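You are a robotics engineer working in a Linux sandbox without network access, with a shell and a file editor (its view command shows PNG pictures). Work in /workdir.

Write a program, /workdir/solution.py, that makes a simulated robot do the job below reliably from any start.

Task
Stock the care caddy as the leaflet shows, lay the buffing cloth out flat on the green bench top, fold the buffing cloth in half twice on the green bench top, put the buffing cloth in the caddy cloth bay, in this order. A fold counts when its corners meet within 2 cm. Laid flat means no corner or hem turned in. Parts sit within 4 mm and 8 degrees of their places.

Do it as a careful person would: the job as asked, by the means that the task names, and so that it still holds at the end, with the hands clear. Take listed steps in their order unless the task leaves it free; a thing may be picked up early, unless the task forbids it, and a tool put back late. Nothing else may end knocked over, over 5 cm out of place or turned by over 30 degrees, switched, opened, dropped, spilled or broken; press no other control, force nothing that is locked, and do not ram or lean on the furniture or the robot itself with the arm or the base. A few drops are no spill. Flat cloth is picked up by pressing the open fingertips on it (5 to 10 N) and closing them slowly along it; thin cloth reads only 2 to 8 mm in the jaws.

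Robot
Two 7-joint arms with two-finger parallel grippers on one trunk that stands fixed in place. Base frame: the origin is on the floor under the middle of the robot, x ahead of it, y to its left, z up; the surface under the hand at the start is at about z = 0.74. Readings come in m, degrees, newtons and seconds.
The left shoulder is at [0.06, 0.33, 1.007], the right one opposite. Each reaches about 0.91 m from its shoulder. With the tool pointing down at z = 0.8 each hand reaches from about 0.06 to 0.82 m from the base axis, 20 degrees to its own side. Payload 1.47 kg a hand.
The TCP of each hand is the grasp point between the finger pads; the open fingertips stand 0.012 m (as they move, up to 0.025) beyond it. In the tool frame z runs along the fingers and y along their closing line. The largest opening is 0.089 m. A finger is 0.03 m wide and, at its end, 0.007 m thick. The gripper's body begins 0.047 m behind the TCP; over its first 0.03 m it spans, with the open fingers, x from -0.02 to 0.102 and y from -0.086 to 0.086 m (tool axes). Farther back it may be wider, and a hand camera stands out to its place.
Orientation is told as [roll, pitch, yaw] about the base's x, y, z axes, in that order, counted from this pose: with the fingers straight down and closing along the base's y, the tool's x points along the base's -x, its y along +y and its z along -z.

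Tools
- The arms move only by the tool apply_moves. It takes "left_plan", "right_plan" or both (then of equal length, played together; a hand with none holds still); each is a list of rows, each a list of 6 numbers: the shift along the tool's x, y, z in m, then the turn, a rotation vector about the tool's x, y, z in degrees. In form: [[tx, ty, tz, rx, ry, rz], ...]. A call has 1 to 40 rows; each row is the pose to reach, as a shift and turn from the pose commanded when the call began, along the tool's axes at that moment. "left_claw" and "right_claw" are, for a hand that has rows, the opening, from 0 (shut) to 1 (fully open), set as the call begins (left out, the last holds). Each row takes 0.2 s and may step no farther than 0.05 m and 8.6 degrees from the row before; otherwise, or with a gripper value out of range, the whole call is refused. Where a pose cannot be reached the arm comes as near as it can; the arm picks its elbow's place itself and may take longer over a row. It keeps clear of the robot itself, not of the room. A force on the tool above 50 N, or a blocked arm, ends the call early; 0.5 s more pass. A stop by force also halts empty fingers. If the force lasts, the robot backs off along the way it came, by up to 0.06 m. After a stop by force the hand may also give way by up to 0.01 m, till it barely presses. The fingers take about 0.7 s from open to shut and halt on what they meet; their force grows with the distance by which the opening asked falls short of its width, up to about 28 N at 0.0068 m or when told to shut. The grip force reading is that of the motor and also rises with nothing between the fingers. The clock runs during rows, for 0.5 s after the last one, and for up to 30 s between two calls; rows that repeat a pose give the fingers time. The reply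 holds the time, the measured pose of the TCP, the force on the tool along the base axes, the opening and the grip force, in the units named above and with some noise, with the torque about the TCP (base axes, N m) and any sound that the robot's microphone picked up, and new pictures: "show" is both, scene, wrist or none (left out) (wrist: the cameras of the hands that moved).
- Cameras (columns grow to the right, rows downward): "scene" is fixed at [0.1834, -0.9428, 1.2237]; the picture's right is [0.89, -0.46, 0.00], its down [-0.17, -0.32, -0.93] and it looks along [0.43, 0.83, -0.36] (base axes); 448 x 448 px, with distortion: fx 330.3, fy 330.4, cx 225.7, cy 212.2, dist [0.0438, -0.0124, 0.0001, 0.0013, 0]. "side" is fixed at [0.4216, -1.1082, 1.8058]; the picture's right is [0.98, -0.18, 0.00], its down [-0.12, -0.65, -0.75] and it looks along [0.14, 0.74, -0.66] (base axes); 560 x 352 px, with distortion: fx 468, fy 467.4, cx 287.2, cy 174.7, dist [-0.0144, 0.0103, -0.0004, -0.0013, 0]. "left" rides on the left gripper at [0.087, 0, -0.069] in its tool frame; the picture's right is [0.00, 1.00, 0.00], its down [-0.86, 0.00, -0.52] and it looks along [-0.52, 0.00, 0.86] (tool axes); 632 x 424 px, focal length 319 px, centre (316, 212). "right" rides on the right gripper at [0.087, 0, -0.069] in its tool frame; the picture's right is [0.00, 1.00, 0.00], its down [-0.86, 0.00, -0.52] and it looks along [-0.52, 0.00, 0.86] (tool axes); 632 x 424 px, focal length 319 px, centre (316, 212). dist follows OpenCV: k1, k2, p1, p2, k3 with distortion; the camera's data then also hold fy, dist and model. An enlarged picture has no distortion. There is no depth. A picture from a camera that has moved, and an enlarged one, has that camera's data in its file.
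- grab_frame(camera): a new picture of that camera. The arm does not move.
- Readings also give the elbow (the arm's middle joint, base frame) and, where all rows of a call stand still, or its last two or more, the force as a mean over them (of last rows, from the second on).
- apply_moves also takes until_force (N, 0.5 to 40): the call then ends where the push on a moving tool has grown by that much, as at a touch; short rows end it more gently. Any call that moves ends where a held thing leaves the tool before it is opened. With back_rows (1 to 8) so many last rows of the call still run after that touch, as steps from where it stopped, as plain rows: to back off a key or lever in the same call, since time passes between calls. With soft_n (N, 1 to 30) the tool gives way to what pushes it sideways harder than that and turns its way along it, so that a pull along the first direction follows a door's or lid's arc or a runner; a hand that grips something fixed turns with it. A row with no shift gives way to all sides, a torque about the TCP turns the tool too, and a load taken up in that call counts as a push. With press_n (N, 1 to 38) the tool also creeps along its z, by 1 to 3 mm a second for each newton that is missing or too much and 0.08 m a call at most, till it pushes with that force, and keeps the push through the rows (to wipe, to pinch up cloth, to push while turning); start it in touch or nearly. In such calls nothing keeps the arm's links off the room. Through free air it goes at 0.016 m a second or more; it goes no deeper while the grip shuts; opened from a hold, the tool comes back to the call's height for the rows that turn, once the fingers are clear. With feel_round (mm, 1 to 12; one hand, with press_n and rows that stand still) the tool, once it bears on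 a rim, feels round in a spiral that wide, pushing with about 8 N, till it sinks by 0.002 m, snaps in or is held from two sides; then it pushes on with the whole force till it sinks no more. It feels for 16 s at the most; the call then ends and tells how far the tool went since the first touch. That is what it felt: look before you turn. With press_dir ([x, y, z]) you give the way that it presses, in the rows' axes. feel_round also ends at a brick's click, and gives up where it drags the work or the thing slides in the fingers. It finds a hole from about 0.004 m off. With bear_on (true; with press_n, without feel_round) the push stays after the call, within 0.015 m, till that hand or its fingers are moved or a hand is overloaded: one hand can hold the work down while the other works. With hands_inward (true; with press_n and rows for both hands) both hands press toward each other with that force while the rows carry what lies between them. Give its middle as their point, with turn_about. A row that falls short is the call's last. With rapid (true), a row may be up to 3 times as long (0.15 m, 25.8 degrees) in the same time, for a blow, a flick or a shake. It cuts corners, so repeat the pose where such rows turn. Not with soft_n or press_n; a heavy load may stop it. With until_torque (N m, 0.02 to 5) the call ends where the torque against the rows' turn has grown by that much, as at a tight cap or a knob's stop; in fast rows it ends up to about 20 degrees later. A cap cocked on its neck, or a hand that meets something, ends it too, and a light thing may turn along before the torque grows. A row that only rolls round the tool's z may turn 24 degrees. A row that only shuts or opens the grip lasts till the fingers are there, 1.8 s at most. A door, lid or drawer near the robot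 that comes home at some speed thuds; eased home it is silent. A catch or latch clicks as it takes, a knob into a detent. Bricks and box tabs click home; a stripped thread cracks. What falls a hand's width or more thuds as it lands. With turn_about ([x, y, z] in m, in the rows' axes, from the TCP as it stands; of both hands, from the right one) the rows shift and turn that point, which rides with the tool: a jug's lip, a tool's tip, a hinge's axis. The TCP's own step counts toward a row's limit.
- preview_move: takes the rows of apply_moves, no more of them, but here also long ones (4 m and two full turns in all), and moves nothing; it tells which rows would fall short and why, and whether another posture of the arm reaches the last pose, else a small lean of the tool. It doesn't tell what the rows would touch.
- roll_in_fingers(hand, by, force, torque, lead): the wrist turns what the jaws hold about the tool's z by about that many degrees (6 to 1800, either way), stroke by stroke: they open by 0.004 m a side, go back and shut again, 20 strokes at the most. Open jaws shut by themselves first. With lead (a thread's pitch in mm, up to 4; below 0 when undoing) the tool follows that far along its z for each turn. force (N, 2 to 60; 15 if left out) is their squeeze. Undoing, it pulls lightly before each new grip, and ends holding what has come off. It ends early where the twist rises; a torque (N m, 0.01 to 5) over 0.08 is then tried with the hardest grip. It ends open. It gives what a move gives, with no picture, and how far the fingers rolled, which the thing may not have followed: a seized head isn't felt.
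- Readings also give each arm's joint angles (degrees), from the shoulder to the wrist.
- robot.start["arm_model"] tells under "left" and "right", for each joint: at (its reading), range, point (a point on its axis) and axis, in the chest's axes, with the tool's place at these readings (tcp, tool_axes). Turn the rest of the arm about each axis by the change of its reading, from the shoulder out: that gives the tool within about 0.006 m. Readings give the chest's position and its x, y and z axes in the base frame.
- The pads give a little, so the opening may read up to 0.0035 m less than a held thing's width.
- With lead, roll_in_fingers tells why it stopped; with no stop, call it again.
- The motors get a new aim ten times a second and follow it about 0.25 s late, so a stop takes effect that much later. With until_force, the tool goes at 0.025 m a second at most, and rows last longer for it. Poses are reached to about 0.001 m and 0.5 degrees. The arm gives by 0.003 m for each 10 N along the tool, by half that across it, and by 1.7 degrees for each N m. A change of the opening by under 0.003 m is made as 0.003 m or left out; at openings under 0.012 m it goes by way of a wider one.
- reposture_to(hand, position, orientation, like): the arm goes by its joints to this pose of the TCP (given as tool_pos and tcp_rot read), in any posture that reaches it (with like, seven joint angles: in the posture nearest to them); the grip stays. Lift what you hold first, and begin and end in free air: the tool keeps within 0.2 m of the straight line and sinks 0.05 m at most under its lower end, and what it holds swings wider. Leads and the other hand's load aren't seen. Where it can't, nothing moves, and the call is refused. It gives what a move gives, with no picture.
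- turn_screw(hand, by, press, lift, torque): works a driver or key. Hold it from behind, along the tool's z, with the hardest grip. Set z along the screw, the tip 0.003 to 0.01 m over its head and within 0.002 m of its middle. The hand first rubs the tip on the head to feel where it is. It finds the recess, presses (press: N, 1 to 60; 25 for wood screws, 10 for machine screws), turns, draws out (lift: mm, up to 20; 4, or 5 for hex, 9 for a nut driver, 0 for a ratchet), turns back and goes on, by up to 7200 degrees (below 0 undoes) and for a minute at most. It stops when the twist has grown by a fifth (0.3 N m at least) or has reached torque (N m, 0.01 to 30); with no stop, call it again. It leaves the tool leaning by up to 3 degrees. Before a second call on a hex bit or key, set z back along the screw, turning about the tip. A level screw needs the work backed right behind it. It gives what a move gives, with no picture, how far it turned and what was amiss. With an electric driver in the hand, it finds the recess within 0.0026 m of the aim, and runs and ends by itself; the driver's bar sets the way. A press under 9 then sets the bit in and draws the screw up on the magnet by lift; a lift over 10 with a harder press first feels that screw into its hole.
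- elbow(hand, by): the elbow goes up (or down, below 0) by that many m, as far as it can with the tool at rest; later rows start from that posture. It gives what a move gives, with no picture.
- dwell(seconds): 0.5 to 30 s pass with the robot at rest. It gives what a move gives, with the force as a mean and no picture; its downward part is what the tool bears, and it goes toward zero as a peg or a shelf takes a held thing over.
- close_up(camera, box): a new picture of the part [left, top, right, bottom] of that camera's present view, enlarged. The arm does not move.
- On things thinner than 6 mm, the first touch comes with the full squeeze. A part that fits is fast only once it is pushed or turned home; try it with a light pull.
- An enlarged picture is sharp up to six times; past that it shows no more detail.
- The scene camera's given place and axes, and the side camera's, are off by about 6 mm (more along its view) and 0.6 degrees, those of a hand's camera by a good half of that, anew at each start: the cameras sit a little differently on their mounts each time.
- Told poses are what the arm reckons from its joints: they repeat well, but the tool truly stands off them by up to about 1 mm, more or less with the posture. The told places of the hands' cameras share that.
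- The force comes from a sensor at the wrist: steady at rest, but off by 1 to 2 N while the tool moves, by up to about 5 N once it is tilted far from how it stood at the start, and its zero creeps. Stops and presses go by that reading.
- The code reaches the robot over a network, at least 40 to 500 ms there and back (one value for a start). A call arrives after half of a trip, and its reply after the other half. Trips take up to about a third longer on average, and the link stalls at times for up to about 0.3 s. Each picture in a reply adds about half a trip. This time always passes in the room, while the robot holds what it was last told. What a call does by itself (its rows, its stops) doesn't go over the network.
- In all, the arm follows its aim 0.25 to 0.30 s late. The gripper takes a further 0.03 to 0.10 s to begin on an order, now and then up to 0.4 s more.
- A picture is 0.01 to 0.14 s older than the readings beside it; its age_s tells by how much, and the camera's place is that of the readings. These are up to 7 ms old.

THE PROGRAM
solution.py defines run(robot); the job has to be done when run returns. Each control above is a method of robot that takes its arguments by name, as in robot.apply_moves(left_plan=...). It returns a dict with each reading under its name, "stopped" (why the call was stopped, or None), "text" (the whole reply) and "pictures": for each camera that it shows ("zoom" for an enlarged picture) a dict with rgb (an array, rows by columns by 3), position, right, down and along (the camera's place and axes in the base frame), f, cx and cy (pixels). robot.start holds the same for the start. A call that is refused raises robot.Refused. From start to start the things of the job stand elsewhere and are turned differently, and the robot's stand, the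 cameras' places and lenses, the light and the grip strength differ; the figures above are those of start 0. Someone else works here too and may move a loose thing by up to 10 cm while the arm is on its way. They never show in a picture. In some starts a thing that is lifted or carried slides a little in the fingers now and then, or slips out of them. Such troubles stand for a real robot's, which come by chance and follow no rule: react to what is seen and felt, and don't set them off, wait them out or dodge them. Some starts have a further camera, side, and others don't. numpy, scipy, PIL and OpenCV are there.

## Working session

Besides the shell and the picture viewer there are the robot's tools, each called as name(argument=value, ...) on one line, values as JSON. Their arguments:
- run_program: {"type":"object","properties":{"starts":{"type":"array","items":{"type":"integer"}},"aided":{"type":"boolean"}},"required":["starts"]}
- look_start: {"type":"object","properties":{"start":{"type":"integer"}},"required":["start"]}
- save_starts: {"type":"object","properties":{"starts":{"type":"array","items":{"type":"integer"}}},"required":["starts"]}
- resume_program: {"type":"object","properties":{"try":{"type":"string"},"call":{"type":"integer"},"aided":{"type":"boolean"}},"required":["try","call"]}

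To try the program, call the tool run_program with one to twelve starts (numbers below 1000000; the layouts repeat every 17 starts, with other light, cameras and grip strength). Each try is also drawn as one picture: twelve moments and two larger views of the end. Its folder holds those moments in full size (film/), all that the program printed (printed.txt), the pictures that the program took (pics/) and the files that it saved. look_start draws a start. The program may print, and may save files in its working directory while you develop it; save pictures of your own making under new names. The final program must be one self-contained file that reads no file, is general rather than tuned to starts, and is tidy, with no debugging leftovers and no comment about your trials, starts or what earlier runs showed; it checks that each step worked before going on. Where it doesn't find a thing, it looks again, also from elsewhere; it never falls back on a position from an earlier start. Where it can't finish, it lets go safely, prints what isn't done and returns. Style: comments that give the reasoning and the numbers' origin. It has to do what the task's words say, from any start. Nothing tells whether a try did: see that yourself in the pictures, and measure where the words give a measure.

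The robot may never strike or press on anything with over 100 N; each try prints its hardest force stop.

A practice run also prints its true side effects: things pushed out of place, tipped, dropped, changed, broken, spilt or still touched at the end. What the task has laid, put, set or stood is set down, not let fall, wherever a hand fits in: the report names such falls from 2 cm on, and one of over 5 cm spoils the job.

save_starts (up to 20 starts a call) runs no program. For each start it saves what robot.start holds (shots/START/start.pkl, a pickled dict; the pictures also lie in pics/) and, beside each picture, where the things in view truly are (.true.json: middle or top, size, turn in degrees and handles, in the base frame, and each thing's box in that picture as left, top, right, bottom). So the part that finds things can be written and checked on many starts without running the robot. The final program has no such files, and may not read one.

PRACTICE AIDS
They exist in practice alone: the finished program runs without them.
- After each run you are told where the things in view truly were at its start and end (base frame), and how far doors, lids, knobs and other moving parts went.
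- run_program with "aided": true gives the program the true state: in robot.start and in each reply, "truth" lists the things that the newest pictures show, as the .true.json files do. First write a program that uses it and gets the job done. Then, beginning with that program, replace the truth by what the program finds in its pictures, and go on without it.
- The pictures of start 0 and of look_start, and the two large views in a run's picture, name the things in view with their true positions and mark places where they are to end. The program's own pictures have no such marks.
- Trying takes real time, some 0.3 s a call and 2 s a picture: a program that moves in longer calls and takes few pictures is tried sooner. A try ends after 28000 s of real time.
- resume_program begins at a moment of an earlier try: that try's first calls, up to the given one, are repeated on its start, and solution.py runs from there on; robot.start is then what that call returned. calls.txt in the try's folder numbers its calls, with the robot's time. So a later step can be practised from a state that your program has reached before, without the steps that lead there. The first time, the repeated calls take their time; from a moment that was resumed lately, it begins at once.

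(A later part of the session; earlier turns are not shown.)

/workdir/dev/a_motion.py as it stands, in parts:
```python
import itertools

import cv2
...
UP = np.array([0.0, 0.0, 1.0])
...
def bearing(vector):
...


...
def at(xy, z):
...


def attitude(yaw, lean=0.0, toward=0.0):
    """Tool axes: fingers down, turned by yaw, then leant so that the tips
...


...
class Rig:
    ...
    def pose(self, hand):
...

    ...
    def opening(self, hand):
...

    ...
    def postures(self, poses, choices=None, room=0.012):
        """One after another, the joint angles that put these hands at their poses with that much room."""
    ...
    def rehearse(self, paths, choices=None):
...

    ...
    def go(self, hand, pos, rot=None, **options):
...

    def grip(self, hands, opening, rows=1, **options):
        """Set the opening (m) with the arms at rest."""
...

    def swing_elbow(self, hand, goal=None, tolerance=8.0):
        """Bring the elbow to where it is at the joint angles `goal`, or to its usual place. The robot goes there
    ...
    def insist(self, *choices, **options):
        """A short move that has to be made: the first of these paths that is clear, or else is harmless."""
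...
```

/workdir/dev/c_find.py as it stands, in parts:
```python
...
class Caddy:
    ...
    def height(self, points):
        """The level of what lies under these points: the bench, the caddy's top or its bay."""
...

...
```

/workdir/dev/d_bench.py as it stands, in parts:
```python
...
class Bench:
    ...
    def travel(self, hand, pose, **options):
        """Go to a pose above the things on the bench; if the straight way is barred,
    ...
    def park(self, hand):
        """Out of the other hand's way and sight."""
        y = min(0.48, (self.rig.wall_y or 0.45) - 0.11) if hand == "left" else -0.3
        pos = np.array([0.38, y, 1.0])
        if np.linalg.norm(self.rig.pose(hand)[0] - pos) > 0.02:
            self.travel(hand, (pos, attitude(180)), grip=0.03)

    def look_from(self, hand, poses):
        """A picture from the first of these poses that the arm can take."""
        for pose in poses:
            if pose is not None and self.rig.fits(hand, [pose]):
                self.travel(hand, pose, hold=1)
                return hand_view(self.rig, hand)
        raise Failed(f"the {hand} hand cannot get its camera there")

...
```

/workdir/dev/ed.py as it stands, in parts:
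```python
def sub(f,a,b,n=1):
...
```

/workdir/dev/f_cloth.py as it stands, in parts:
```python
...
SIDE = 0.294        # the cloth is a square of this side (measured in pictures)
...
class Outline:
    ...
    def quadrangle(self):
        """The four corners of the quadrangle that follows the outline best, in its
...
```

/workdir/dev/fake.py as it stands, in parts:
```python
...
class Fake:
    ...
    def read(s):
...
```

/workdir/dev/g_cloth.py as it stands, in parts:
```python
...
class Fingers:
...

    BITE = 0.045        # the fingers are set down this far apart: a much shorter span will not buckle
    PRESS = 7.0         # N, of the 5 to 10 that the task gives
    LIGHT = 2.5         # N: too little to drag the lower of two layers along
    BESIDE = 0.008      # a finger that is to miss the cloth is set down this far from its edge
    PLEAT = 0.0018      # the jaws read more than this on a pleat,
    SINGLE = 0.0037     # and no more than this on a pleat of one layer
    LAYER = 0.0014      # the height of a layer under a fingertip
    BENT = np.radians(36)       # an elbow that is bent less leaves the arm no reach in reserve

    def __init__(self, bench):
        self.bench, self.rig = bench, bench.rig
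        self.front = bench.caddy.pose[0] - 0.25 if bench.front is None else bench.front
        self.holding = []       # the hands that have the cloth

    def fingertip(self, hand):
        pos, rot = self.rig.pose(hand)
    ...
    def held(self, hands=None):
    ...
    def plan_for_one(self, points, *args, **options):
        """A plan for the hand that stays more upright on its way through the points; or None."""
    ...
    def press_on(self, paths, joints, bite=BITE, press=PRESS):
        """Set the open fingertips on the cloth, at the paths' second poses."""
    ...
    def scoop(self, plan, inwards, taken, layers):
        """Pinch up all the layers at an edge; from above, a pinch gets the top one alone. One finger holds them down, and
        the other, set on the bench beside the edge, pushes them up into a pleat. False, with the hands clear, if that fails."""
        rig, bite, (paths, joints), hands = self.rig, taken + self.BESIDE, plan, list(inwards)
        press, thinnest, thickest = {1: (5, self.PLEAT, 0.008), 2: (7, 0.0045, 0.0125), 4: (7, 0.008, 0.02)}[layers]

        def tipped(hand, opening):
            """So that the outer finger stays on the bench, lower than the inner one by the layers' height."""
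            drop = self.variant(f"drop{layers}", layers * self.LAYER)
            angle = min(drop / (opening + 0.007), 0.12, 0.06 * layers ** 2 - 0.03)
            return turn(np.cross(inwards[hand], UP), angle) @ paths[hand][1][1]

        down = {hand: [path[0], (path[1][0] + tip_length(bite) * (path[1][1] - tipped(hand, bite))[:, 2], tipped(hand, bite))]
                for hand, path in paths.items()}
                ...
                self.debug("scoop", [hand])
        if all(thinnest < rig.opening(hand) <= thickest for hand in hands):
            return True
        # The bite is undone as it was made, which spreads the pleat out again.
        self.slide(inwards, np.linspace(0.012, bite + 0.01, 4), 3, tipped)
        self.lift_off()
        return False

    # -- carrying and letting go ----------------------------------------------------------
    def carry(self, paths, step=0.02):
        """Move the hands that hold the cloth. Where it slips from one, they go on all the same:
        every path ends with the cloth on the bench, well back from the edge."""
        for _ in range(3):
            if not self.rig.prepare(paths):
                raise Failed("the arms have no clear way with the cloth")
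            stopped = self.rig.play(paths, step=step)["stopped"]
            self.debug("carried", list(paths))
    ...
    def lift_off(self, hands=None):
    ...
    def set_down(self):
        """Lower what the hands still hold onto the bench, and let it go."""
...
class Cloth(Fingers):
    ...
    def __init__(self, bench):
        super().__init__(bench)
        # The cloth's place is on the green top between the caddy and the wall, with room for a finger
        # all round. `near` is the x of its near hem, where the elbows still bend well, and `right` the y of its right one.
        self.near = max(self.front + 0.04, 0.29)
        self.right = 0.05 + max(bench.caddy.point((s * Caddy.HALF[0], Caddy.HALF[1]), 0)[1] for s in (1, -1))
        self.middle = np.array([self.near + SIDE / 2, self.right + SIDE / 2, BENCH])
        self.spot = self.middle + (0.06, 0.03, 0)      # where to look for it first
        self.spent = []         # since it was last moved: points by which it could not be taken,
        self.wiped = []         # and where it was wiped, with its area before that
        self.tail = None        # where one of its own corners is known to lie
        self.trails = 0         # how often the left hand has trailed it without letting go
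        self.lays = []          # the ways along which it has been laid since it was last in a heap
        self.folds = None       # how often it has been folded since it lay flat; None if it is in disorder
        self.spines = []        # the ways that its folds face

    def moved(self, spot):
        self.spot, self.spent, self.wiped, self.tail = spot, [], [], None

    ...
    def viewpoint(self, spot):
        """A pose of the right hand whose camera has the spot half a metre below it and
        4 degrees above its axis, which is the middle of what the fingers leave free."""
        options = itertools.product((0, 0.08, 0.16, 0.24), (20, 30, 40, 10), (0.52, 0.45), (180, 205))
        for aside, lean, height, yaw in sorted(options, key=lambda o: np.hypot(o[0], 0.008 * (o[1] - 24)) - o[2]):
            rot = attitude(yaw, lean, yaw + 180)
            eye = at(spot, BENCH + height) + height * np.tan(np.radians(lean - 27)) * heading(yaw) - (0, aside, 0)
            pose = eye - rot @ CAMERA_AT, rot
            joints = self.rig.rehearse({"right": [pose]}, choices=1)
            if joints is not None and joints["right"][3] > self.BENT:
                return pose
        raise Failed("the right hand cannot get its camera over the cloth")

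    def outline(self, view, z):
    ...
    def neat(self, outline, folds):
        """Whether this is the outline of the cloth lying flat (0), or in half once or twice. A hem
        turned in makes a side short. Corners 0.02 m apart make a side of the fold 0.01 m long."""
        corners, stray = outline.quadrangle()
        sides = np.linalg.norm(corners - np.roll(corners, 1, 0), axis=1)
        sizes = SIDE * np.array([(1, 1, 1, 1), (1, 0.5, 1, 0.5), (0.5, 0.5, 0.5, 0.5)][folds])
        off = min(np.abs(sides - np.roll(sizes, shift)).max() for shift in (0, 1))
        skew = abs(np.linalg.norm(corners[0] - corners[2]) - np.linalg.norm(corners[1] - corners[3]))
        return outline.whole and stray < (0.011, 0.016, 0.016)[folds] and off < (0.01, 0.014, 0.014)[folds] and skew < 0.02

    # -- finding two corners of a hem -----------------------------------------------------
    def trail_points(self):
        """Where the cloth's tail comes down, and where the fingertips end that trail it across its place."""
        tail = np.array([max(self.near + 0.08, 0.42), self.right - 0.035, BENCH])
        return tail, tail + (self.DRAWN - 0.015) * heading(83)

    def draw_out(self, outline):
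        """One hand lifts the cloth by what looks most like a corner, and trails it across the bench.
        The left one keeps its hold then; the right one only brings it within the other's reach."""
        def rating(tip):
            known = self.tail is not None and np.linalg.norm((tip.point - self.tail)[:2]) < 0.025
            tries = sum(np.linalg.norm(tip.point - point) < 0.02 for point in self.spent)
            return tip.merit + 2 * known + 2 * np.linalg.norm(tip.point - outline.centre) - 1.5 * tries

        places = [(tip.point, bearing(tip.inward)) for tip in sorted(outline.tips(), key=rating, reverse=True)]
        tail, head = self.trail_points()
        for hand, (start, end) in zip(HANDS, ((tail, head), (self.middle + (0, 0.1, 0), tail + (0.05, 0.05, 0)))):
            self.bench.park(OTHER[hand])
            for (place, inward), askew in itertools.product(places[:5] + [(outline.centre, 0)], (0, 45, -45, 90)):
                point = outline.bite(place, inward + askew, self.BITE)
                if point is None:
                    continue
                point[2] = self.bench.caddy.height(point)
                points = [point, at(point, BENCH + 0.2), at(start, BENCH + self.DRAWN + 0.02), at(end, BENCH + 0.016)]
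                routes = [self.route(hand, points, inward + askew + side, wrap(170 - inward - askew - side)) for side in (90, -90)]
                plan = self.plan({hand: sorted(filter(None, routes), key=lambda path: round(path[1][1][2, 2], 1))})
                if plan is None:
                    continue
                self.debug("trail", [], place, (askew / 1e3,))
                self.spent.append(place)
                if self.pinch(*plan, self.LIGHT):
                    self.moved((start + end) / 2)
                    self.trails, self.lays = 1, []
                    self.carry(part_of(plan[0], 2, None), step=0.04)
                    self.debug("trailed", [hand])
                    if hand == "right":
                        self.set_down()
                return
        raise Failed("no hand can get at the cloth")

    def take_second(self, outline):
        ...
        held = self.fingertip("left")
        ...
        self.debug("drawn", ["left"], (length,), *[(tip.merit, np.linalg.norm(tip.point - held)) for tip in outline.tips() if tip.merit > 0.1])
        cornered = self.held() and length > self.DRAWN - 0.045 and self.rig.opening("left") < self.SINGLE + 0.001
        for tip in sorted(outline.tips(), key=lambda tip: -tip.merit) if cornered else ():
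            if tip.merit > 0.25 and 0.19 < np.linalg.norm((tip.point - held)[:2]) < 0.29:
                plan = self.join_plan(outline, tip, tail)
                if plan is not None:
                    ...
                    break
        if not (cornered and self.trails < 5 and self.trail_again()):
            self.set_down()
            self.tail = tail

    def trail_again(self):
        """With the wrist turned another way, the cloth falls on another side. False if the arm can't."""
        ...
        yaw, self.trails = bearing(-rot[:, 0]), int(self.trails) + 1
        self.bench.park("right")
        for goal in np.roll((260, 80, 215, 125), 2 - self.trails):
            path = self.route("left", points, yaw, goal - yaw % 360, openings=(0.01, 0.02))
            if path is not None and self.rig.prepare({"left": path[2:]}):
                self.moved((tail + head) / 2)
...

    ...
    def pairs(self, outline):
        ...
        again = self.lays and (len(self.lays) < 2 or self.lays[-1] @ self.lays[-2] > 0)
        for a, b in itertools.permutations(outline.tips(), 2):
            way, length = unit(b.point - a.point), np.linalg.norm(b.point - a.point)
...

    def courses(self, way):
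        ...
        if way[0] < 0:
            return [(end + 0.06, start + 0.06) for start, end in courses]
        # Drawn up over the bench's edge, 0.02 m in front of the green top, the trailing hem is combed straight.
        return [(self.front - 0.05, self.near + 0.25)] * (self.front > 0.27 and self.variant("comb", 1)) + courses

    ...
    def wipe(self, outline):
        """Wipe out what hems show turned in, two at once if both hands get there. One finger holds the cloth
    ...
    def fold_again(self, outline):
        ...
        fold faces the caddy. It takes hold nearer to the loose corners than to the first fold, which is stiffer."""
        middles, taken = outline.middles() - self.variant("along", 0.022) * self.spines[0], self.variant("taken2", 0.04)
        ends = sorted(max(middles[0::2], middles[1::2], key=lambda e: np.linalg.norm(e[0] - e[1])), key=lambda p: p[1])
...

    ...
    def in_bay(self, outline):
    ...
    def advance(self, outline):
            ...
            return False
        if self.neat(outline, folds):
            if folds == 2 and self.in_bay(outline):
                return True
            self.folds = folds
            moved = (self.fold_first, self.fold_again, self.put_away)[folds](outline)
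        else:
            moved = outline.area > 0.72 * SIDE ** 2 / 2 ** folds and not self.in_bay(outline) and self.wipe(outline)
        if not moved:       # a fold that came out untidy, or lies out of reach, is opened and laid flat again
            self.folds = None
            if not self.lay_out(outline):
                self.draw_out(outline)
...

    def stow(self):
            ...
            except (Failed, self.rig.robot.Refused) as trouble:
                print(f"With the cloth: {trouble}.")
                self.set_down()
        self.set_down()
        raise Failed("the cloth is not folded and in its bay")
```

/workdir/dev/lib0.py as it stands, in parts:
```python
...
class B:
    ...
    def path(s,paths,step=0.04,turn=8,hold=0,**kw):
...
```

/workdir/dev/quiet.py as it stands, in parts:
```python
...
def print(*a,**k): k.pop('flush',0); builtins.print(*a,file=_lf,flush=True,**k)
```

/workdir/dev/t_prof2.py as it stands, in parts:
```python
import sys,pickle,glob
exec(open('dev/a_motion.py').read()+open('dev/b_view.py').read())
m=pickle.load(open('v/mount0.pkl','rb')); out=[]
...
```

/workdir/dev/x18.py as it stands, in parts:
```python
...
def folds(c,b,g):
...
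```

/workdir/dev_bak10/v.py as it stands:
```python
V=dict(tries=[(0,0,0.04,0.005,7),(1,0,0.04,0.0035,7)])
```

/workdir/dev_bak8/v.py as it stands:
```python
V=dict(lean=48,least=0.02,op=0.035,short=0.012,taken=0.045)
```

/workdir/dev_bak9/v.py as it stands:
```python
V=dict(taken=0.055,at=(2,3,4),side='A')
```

```bash
cd /workdir; cp -r dev dev_bak11; cat > /tmp/e.py <<'EOF'
exec(open('/workdir/dev/ed.py').read())
G='g_cloth.py'
# scoop table
sub(G,'''        press, thinnest, thickest = {1: (5, self.PLEAT, 0.008), 2: (7, 0.0045, 0.0125), 4: (7, 0.008, 0.02)}[layers]
''','''        press, steepest, thinnest, thickest = self.SCOOPS[layers]
''')
sub(G,'''            drop = self.variant(f"drop{layers}", layers * self.LAYER)
            angle = min(drop / (opening + 0.007), 0.12, 0.06 * layers ** 2 - 0.03)
''','''            angle = min(layers * self.LAYER / (opening + 0.007), steepest)
''')
sub(G,'''    BENT = np.radians(36) ''','''    # For a scoop of so many layers: the push (N), the most that the hand is tipped (radians), and the range of
    # the jaws' reading. The edge comes up as a pleat or, half as thick, upright; crumpled, it is twice as thick.
    SCOOPS = {1: (5, 0.03, PLEAT, 0.008), 2: (7, 0.12, 0.0026, 0.0125), 4: (6, 0.035, 0.005, 0.02)}
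    BENT = np.radians(36) ''')
sub(G,'''    # -- carrying and letting go ---''','''    def feel(self, plan):
        """The heights of the shut fingertips pressed on each place of the path. Each layer under them adds to it."""
        rig, ((hand, path),), heights = self.rig, plan[0].items(), []
        self.press_on(*plan, bite=0.0, press=5)
        for pos, rot in path[1:]:
            if heights:
                rig.insist({hand: [(rig.pose(hand)[0] + 0.03 * UP, rot), (pos + 0.03 * UP, rot), (pos + 0.012 * UP, rot)]}, step=0.03)
                rig.go(hand, pos, rot, step=0.005, until_force=4, anyway=True)
            rig.grip(hand, 0.0, rows=5, press_n=5)
            heights.append(rig.pose(hand)[0][2] - pos[2])
        self.lift_off()
        return heights

    # -- carrying and letting go ---''')
sub(G,'''        self.tail = None        # where one of its own corners is known to lie
''','''        self.known = []         # where its own corners are known to lie
        self.cornered = False   # whether the left hand holds it by what looked like a corner
''')
sub(G,"self.spot, self.spent, self.wiped, self.tail = spot, [], [], None","self.spot, self.spent, self.wiped, self.known = spot, [], [], []")
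sub(G,'''            joints = self.rig.rehearse({"right": [pose]}, choices=1)
''','''            joints = next(self.rig.postures({"right": pose}, choices=1, room=0.06), None)
''')
sub(G,'''    # -- finding two corners of a hem ---''','''    def loose_corners(self, outline):
        """The corners of the folded cloth's outline at which its own corners lie: those away from the folds."""
        corners = outline.quadrangle()[0]
        return corners[np.argsort(corners @ sum(self.spines[:self.folds]))[:3 - self.folds]]

    def stacked(self, outline):
        """Whether all four layers reach into the loose corner, which no picture from above can
        tell. The fingertips are pressed on its last 0.014 m either way, and then farther in."""
        corners, (corner,) = outline.quadrangle()[0], self.loose_corners(outline)
        sides = sorted(corners - corner, key=np.linalg.norm)[1:3]
        for along, across in sorted(itertools.permutations(map(unit, sides)), key=lambda ways: abs(ways[0][0])):
            point = at(corner + 0.007 * along - 0.001 * across, self.bench.caddy.height(outline.centre))
            plan = self.plan_for_one([point, point + 0.03 * along + 0.04 * across], bearing(along), openings=(0.0, 0.0))
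            if plan is not None:
                edge, within = self.feel(plan)
                self.debug("felt", [], (edge * 10, within * 10))
                return edge > within - 0.7 * self.LAYER
        return True

    def tips(self, outline):
        """The outline's tips. Where a fold ends it may look like a corner, so what is known counts for more."""
        tips = outline.tips()
        for tip in tips if len(self.known) else ():
            tip.merit = 1.0 if np.linalg.norm((self.known - tip.point)[:, :2], axis=1).min() < 0.025 else 0.1 * tip.merit
        return tips

    # -- finding two corners of a hem ---''')
sub(G,'''            known = self.tail is not None and np.linalg.norm((tip.point - self.tail)[:2]) < 0.025
''','')
sub(G,"return tip.merit + 2 * known + 2 * np.linalg.norm","return tip.merit + 3 * np.linalg.norm")
sub(G,"places = [(tip.point, bearing(tip.inward)) for tip in sorted(outline.tips(), key=rating, reverse=True)]",
 "places = [(tip.point, bearing(tip.inward), tip.merit) for tip in sorted(self.tips(outline), key=rating, reverse=True)]")
sub(G,"for (place, inward), askew in itertools.product(places[:5] + [(outline.centre, 0)], (0, 45, -45, 90)):","for (place, inward, merit), askew in itertools.product(places[:5] + [(outline.centre, 0, 0)], (0, 45, -45, 90)):")
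sub(G,'self.debug("trail", [], place, (askew / 1e3,))','self.debug("trail", [], place, (askew / 1e3, merit))')
sub(G,"self.trails, self.lays = 1, []","self.trails, self.lays, self.cornered = 1, [], merit > 0.5")
sub(G,'''        cornered = self.held() and length > self.DRAWN - 0.045 and self.rig.opening("left") < self.SINGLE + 0.001
        for tip in sorted(outline.tips(), key=lambda tip: -tip.merit) if cornered else ():
            if tip.merit > 0.25 and 0.19 < np.linalg.norm((tip.point - held)[:2]) < 0.29:
''','''        single = self.held() and self.rig.opening("left") < self.SINGLE + 0.001
        cornered = single and (length > 0.285 or self.cornered and length > 0.23)
        for tip in sorted(outline.tips(), key=lambda tip: -tip.merit) if single and length > 0.23 else ():
            if tip.merit > 0.3 and 0.19 < np.linalg.norm((tip.point - held)[:2]) < 0.275:
''')
sub(G,'''        if not (cornered and self.trails < 5 and self.trail_again()):
            self.set_down()
            self.tail = tail
''','''        self.bench.park("right")
        if not (cornered and self.trails < 3 and self.trail_again()):
            self.set_down()
''')
sub(G,'''        self.bench.park("right")
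        for goal in np.roll''','''        for goal in np.roll''')
sub(G,"for a, b in itertools.permutations(outline.tips(), 2):","for a, b in itertools.permutations(self.tips(outline), 2):")
sub(G,"return [(end + 0.06, start + 0.06) for start, end in courses]","return [(end + 0.06, start + 0.08) for start, end in courses]")
sub(G,'''return [(self.front - 0.05, self.near + 0.25)] * (self.front > 0.27 and self.variant("comb", 1)) + courses''',
'''return [(self.front - 0.05, self.near + 0.25)] + courses if self.front > 0.27 else courses''')
sub(G,'''self.variant("along", 0.022) * self.spines[0], self.variant("taken2", 0.04)''','''self.variant("along", 0.008) * self.spines[0], self.variant("taken2", 0.032)''')
sub(G,'''        if self.neat(outline, folds):
            if folds == 2 and self.in_bay(outline):
                return True
            self.folds = folds
            moved = (self.fold_first, self.fold_again, self.put_away)[folds](outline)
        else:
            moved = outline.area > 0.72 * SIDE ** 2 / 2 ** folds and not self.in_bay(outline) and self.wipe(outline)
        if not moved:       # a fold that came out untidy, or lies out of reach, is opened and laid flat again
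            self.folds = None
''','''        if self.neat(outline, folds) and (folds < 2 or self.stacked(outline)):
            if folds == 2 and self.in_bay(outline):
                return True
            self.folds, self.misses = folds, self.misses + 1
            moved = self.misses < 5 and (self.fold_first, self.fold_again, self.put_away)[folds](outline)
        else:
            moved = folds < 2 and outline.area > 0.72 * SIDE ** 2 / 2 ** folds and self.wipe(outline)
        if not moved:       # a fold that came out untidy, or lies out of reach, is opened and laid flat again
            if folds and outline.area < 1.15 * SIDE ** 2 / 2 ** folds:
                self.known = self.loose_corners(outline)
            self.folds = None
''')
sub(G,'''        self.spot, self.spent, self.wiped, self.known = spot, [], [], []''','''        self.spot, self.spent, self.wiped, self.known, self.misses = spot, [], [], [], 0''')
sub(G,'''        self.known = []         # where''','''        self.misses = 0         # how often a scoop has been tried at it
        self.known = []         # where''')
sub(G,'''                print(f"With the cloth: {trouble}.")
                self.set_down()
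''','''                print(f"With the cloth: {trouble}.")
                self.set_down()
                self.bench.stand_back()
''')
D='d_bench.py'
sub(D,'''            self.travel(hand, (pos, attitude(180)), grip=0.03)
''','''            self.travel(hand, (pos, attitude(180)), grip=0.03)
            self.rig.swing_elbow(hand, tolerance=30)

    def stand_back(self):
        """Park both hands. Either may be in the other's way at first."""
        for hand in ("right", "left") * 2:
            with contextlib.suppress(Failed, self.rig.robot.Refused):
                self.park(hand)
''')
sub('a_motion.py','import itertools\n','import contextlib\nimport itertools\n')
EOF
cd dev; python3 /tmp/e.py; cat ed.py; cat fake.py; cat t_plan.py
```

```text
def sub(f,a,b,n=1):
    f='/workdir/dev/'+f; s=open(f).read(); assert s.count(a)==1 or (n==0 and s.count(a)),(f,s.count(a),a); open(f,'w').write(s.replace(a,b))
# kinematic stand-in for the robot, for trying plans offline
import sys,pickle,glob,json,time
exec(''.join(open(f).read() for f in sorted(glob.glob('/workdir/dev/[a-h]_*.py'))))
np.set_printoptions(precision=3,suppress=True,linewidth=170)
class Fake:
    def __init__(s,n):
        s.start=pickle.load(open(f'/workdir/shots/{n}/start.pkl','rb')); s.T={}
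        for f in glob.glob(f'/workdir/shots/{n}/pics/*.true.json'):
            for t in json.load(open(f))['things']: s.T[t['name']]=t
        s.ch={h:Chain(s.start['arm_model'][h],np.array(s.start['chest position'])) for h in HANDS}
        s.q={h:np.radians(s.start[h+'_joint angles']) for h in HANDS}; s.w={h:0.089 for h in HANDS}; s.t=0; s.rep=0
    def read(s):
        r=dict(stopped=None,text='',clock=s.t)
        for h in HANDS:
            p,R=s.ch[h].forward(s.q[h])[:2]
            r.update({h+'_tool_pos':p.tolist(),h+'_tcp_rot':Rotation.from_matrix(R@FINGERS_DOWN).as_euler('xyz',degrees=True).tolist(),h+'_joint angles':np.degrees(s.q[h]).tolist(),h+'_gripper_width':max(s.w[h],getattr(s,"least",0.007)),h+'_wrist_force':[0,0,0]})
        return r
    def apply_moves(s,**k):
        for h in HANDS:
            if h+'_plan' in k:
                p,R=s.ch[h].forward(s.q[h])[:2]; rows=k[h+'_plan']
                if k.get('until_force')==2.0: rows=rows[:3]
                for row in rows:
                    q=s.ch[h].solve(s.q[h],p+R@row[:3],R@Rotation.from_rotvec(row[3:],degrees=True).as_matrix(),rounds=20); s.q[h]=s.q[h] if q is None else q
                if h+'_claw' in k: s.w[h]=k[h+'_claw']*0.089
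        s.t+=0.2*len(rows)+0.7
        return s.read()
    def reposture_to(s,hand,position,orientation,like):
        s.q[hand]=np.radians(like); s.t+=2; s.rep+=1; return s.read()
def setup(n):
    r=Fake(n); b=Bench(r); g=b.rig; c=r.T['care caddy']['centre']; b.caddy=Caddy([c[0],c[1],0]); b.front=c[0]-0.254; g.wall_y=c[1]+0.667
    for p in b.parts: p.pose=p.seat(b.caddy); p.seated=True
    b.get_ready()
    b.park('left'); return r,b,g
import os
exec(open('/workdir/dev/fake.py').read())
VAR=eval(os.environ.get("VAR","{}")); Cloth.variant=lambda s,k,d:VAR.get(k,d)
def dbg(s,tag,hands,*a):
    if tag in('chose','fold','away','wipe','again','trail','join'): print(' ',tag,*[(np.array(x)*1e3).round().astype(int).tolist() for x in (a if tag=='wipe' else a[-1:])],end='')
    if tag=='stretched': print(' span%.2f'%(s.rig.pose('left')[0][1]-s.rig.pose('right')[0][1]),end='')
    if tag in('shut','scoop','laid','trailed'): print('  ',*[f"{h[0]}:yaw{bearing(-s.rig.pose(h)[1][:,0])%360:.0f} ln{np.degrees(np.arccos(-s.rig.pose(h)[1][2,2])):.0f} sw{np.degrees(Chain.swivel(s.rig.chain[h].forward(s.rig.joints()[h])[2])):.0f}" for h in hands],end='')
Cloth.debug=dbg
def mk(poly,only=None):
    c=np.mean(poly,0); R=attitude(180); v=View(dict(rgb=np.full((600,600,3),100,np.uint8),f=500,cx=300,cy=300,position=at(c,1.24),right=[0,-1,0],down=[-1,0,0],along=[0,0,-1]))
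    px=np.zeros((600,600),np.uint8); cv2.fillPoly(px,[v.project(np.array([at(p,BENCH) for p in poly])).round().astype(np.int32)],1)
    o=Outline(v,px,v.free,BENCH+0.002); T=o.tips()
    if only is not None:
        T=[t for t in T if min(np.linalg.norm(t.point-poly[i]) for i in only)<0.02]
        for t in T: t.merit=0.9
    o.tips=lambda:T; return o
Bench.recheck_caddy=lambda s,v:True; hand_view0=hand_view
def hand_view(rig,hand,reply=None): return hand_view0(rig,hand,reply) if reply else None
W=os.environ.get('W','dlwf')
for n in map(int,sys.argv[1:]):
    r,b,g=setup(n); c=Cloth(b); print('\nstart',n,round(c.front,3),round(c.right,3),b.leaflet,end='')
    def look():
        if not c.holding: b.park('left')
        P=c.viewpoint(c.spot); b.travel('right',P); print(' view',(P[0]+P[1]@CAMERA_AT-c.spot)[:2].round(2),end='')
    def step(name,f,w=0.003):
        t=time.time(); t1=r.t; k=r.rep; print('\n ',name,end=''); r.least=w
        try: look(); x=f()
        except Failed as e: print(' FAILED',e,end=''); c.holding=[]
        else: print(' ->',x,end='')
        print(f' cpu{time.time()-t:.1f} sim{r.t-t1:.0f} rep{r.rep-k}',end='')
    h=at(r.T['buffing cloth']['centre'],BENCH); m=c.middle; S=SIDE/2
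    H=[h+(0.03,0.12,0),h+(-0.06,0.02,0),h+(-0.02,-0.1,0),h+(0.06,-0.02,0)]
    if 'd' in W:
        for k,sd in ((0,1),(1,-1),(2,1),(3,-1),('bay',1)):
            bay=b.caddy.point(Caddy.BAY,BENCH)
            step('draw',lambda:c.draw_out(mk(H,[k]) if k!='bay' else mk([bay+0.07*np.array(v) for v in ((1,1,0),(1,-1,0),(-1,-1,0),(-1,1,0))],[2])))
            if not c.holding: continue
            t,hd=c.trail_points(); u=unit(hd-t); v=np.cross(UP,u)*sd; B=hd-0.22*u+0.11*v
            D=[hd,B,B-0.05*u-0.09*v,t,t+0.15*u-0.03*v]
            for _ in range(k if k!='bay' else 0): step('again',lambda:c.take_second(mk(D,[0])))
            step('join%d'%sd,lambda:c.take_second(mk(D,[1]))); c.set_down()
    C=[m+(-S,S,0),m+(-S,-S,0),m+(S,-S,0),m+(S,S,0)]
    for nm,only in (('near',(0,1)),('far',(2,3)))*('l' in W): step(nm,lambda:c.lay_out(mk(C,only)))
    def rect(t,w,a,b): u=np.cross(w,UP); return [t+i*a/2*w+j*b/2*u for i,j in ((1,1),(1,-1),(-1,-1),(-1,1))]
    def wp(fl):
        o=mk(C); o.flaps=lambda:fl; c.wiped=[]; return c.wipe(o)
    if 'w' in W:
        step('wipefar',lambda:wp([(m+(S-0.08,s*(S-0.04),0),0) for s in (1,-1)]))
        step('wipenear',lambda:wp([(m+(-S+0.06,s*(S-0.04),0),180) for s in (1,-1)]))
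        for i in range(4): step('wipec%d'%i,lambda:wp([(m+0.72*(C[i]-m),bearing(C[i]-m))]))
    if 'f' in W:
      for a in eval(os.environ.get('A','[0]')):
        w=heading(a); c.folds=0; step('fold1',lambda:c.fold_first(mk(rect(m+(float(os.environ.get('DX',0)),0,0),w,SIDE,SIDE))))
        if c.folds==1: step('fold2',lambda:c.fold_again(mk(rect(c.spot,c.spines[0],S,SIDE))),0.006)
        if c.folds==2: step('bay',lambda:c.put_away(mk(rect(c.spot,w,S,S))),0.01)
```

```bash
cd /workdir; ls; ls dev; wc -l dev/[a-h]_*.py; cat mk.sh; cat dev/v.py
```

```text
__pycache__
dev
dev_bak1
dev_bak10
dev_bak11
dev_bak2
dev_bak3
dev_bak4
dev_bak5
dev_bak6
dev_bak7
dev_bak8
dev_bak9
mk.sh
pics
runs
shots
solution.py
start0
summ.py
v
vv.sh
a_motion.py
b_view.py
both.sh
c1.py
c_find.py
d_bench.py
dbg.py
e1.py
e2.py
e3.py
e3h.py
e4.py
e5.py
e_stock.py
ed.py
f_cloth.py
fake.py
fitik.py
g_cloth.py
h_run.py
kin0.py
ld.py
lib0.py
mkres.py
near.pkl
old_g_cloth.txt
quiet.py
r1.py
r2.py
res.py
rows.py
show.py
story.py
sum.py
t_br.py
t_cad.py
t_cal.py
t_cm.py
t_col.py
t_col2.py
t_edge.py
t_er.py
t_f1.py
t_f2.py
t_f3.py
t_find.py
t_h2.py
t_heap.py
t_ih.py
t_item.py
t_item2.py
t_kin.py
t_l.py
t_l2.py
t_l3.py
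t_lay.py
t_m.py
t_near.py
t_o.py
t_plan.py
t_prof.py
t_prof2.py
t_reach.py
t_rect.py
t_s.py
t_tab.py
t_v.py
t_w23.py
t_who.py
t_why.py
t_why2.py
t_wood.py
t_ws.py
v.py
wr.py
x0.py
x1.py
x10.py
x11.py
x12.py
x13.py
x14.py
x15.py
x16.py
x17.py
x18.py
x19.py
x2.py
x20.py
x21.py
x22.py
x23.py
x24.py
x25.py
x26.py
x27.py
x28.py
x3.py
x4.py
x5.py
x6.py
x7.py
x8.py
x9.py
xs.py
   445 dev/a_motion.py
   208 dev/b_view.py
   465 dev/c_find.py
   267 dev/d_bench.py
   319 dev/e_stock.py
   172 dev/f_cloth.py
   730 dev/g_cloth.py
    15 dev/h_run.py
  2621 total
#!/bin/sh
cd /workdir/dev && cat [a-h]_*.py dbg.py "$@" > ../solution.py && python3 -m py_compile ../solution.py && wc -l ../solution.py
VAR.update(truth=22,loop=1,real=1300)
```

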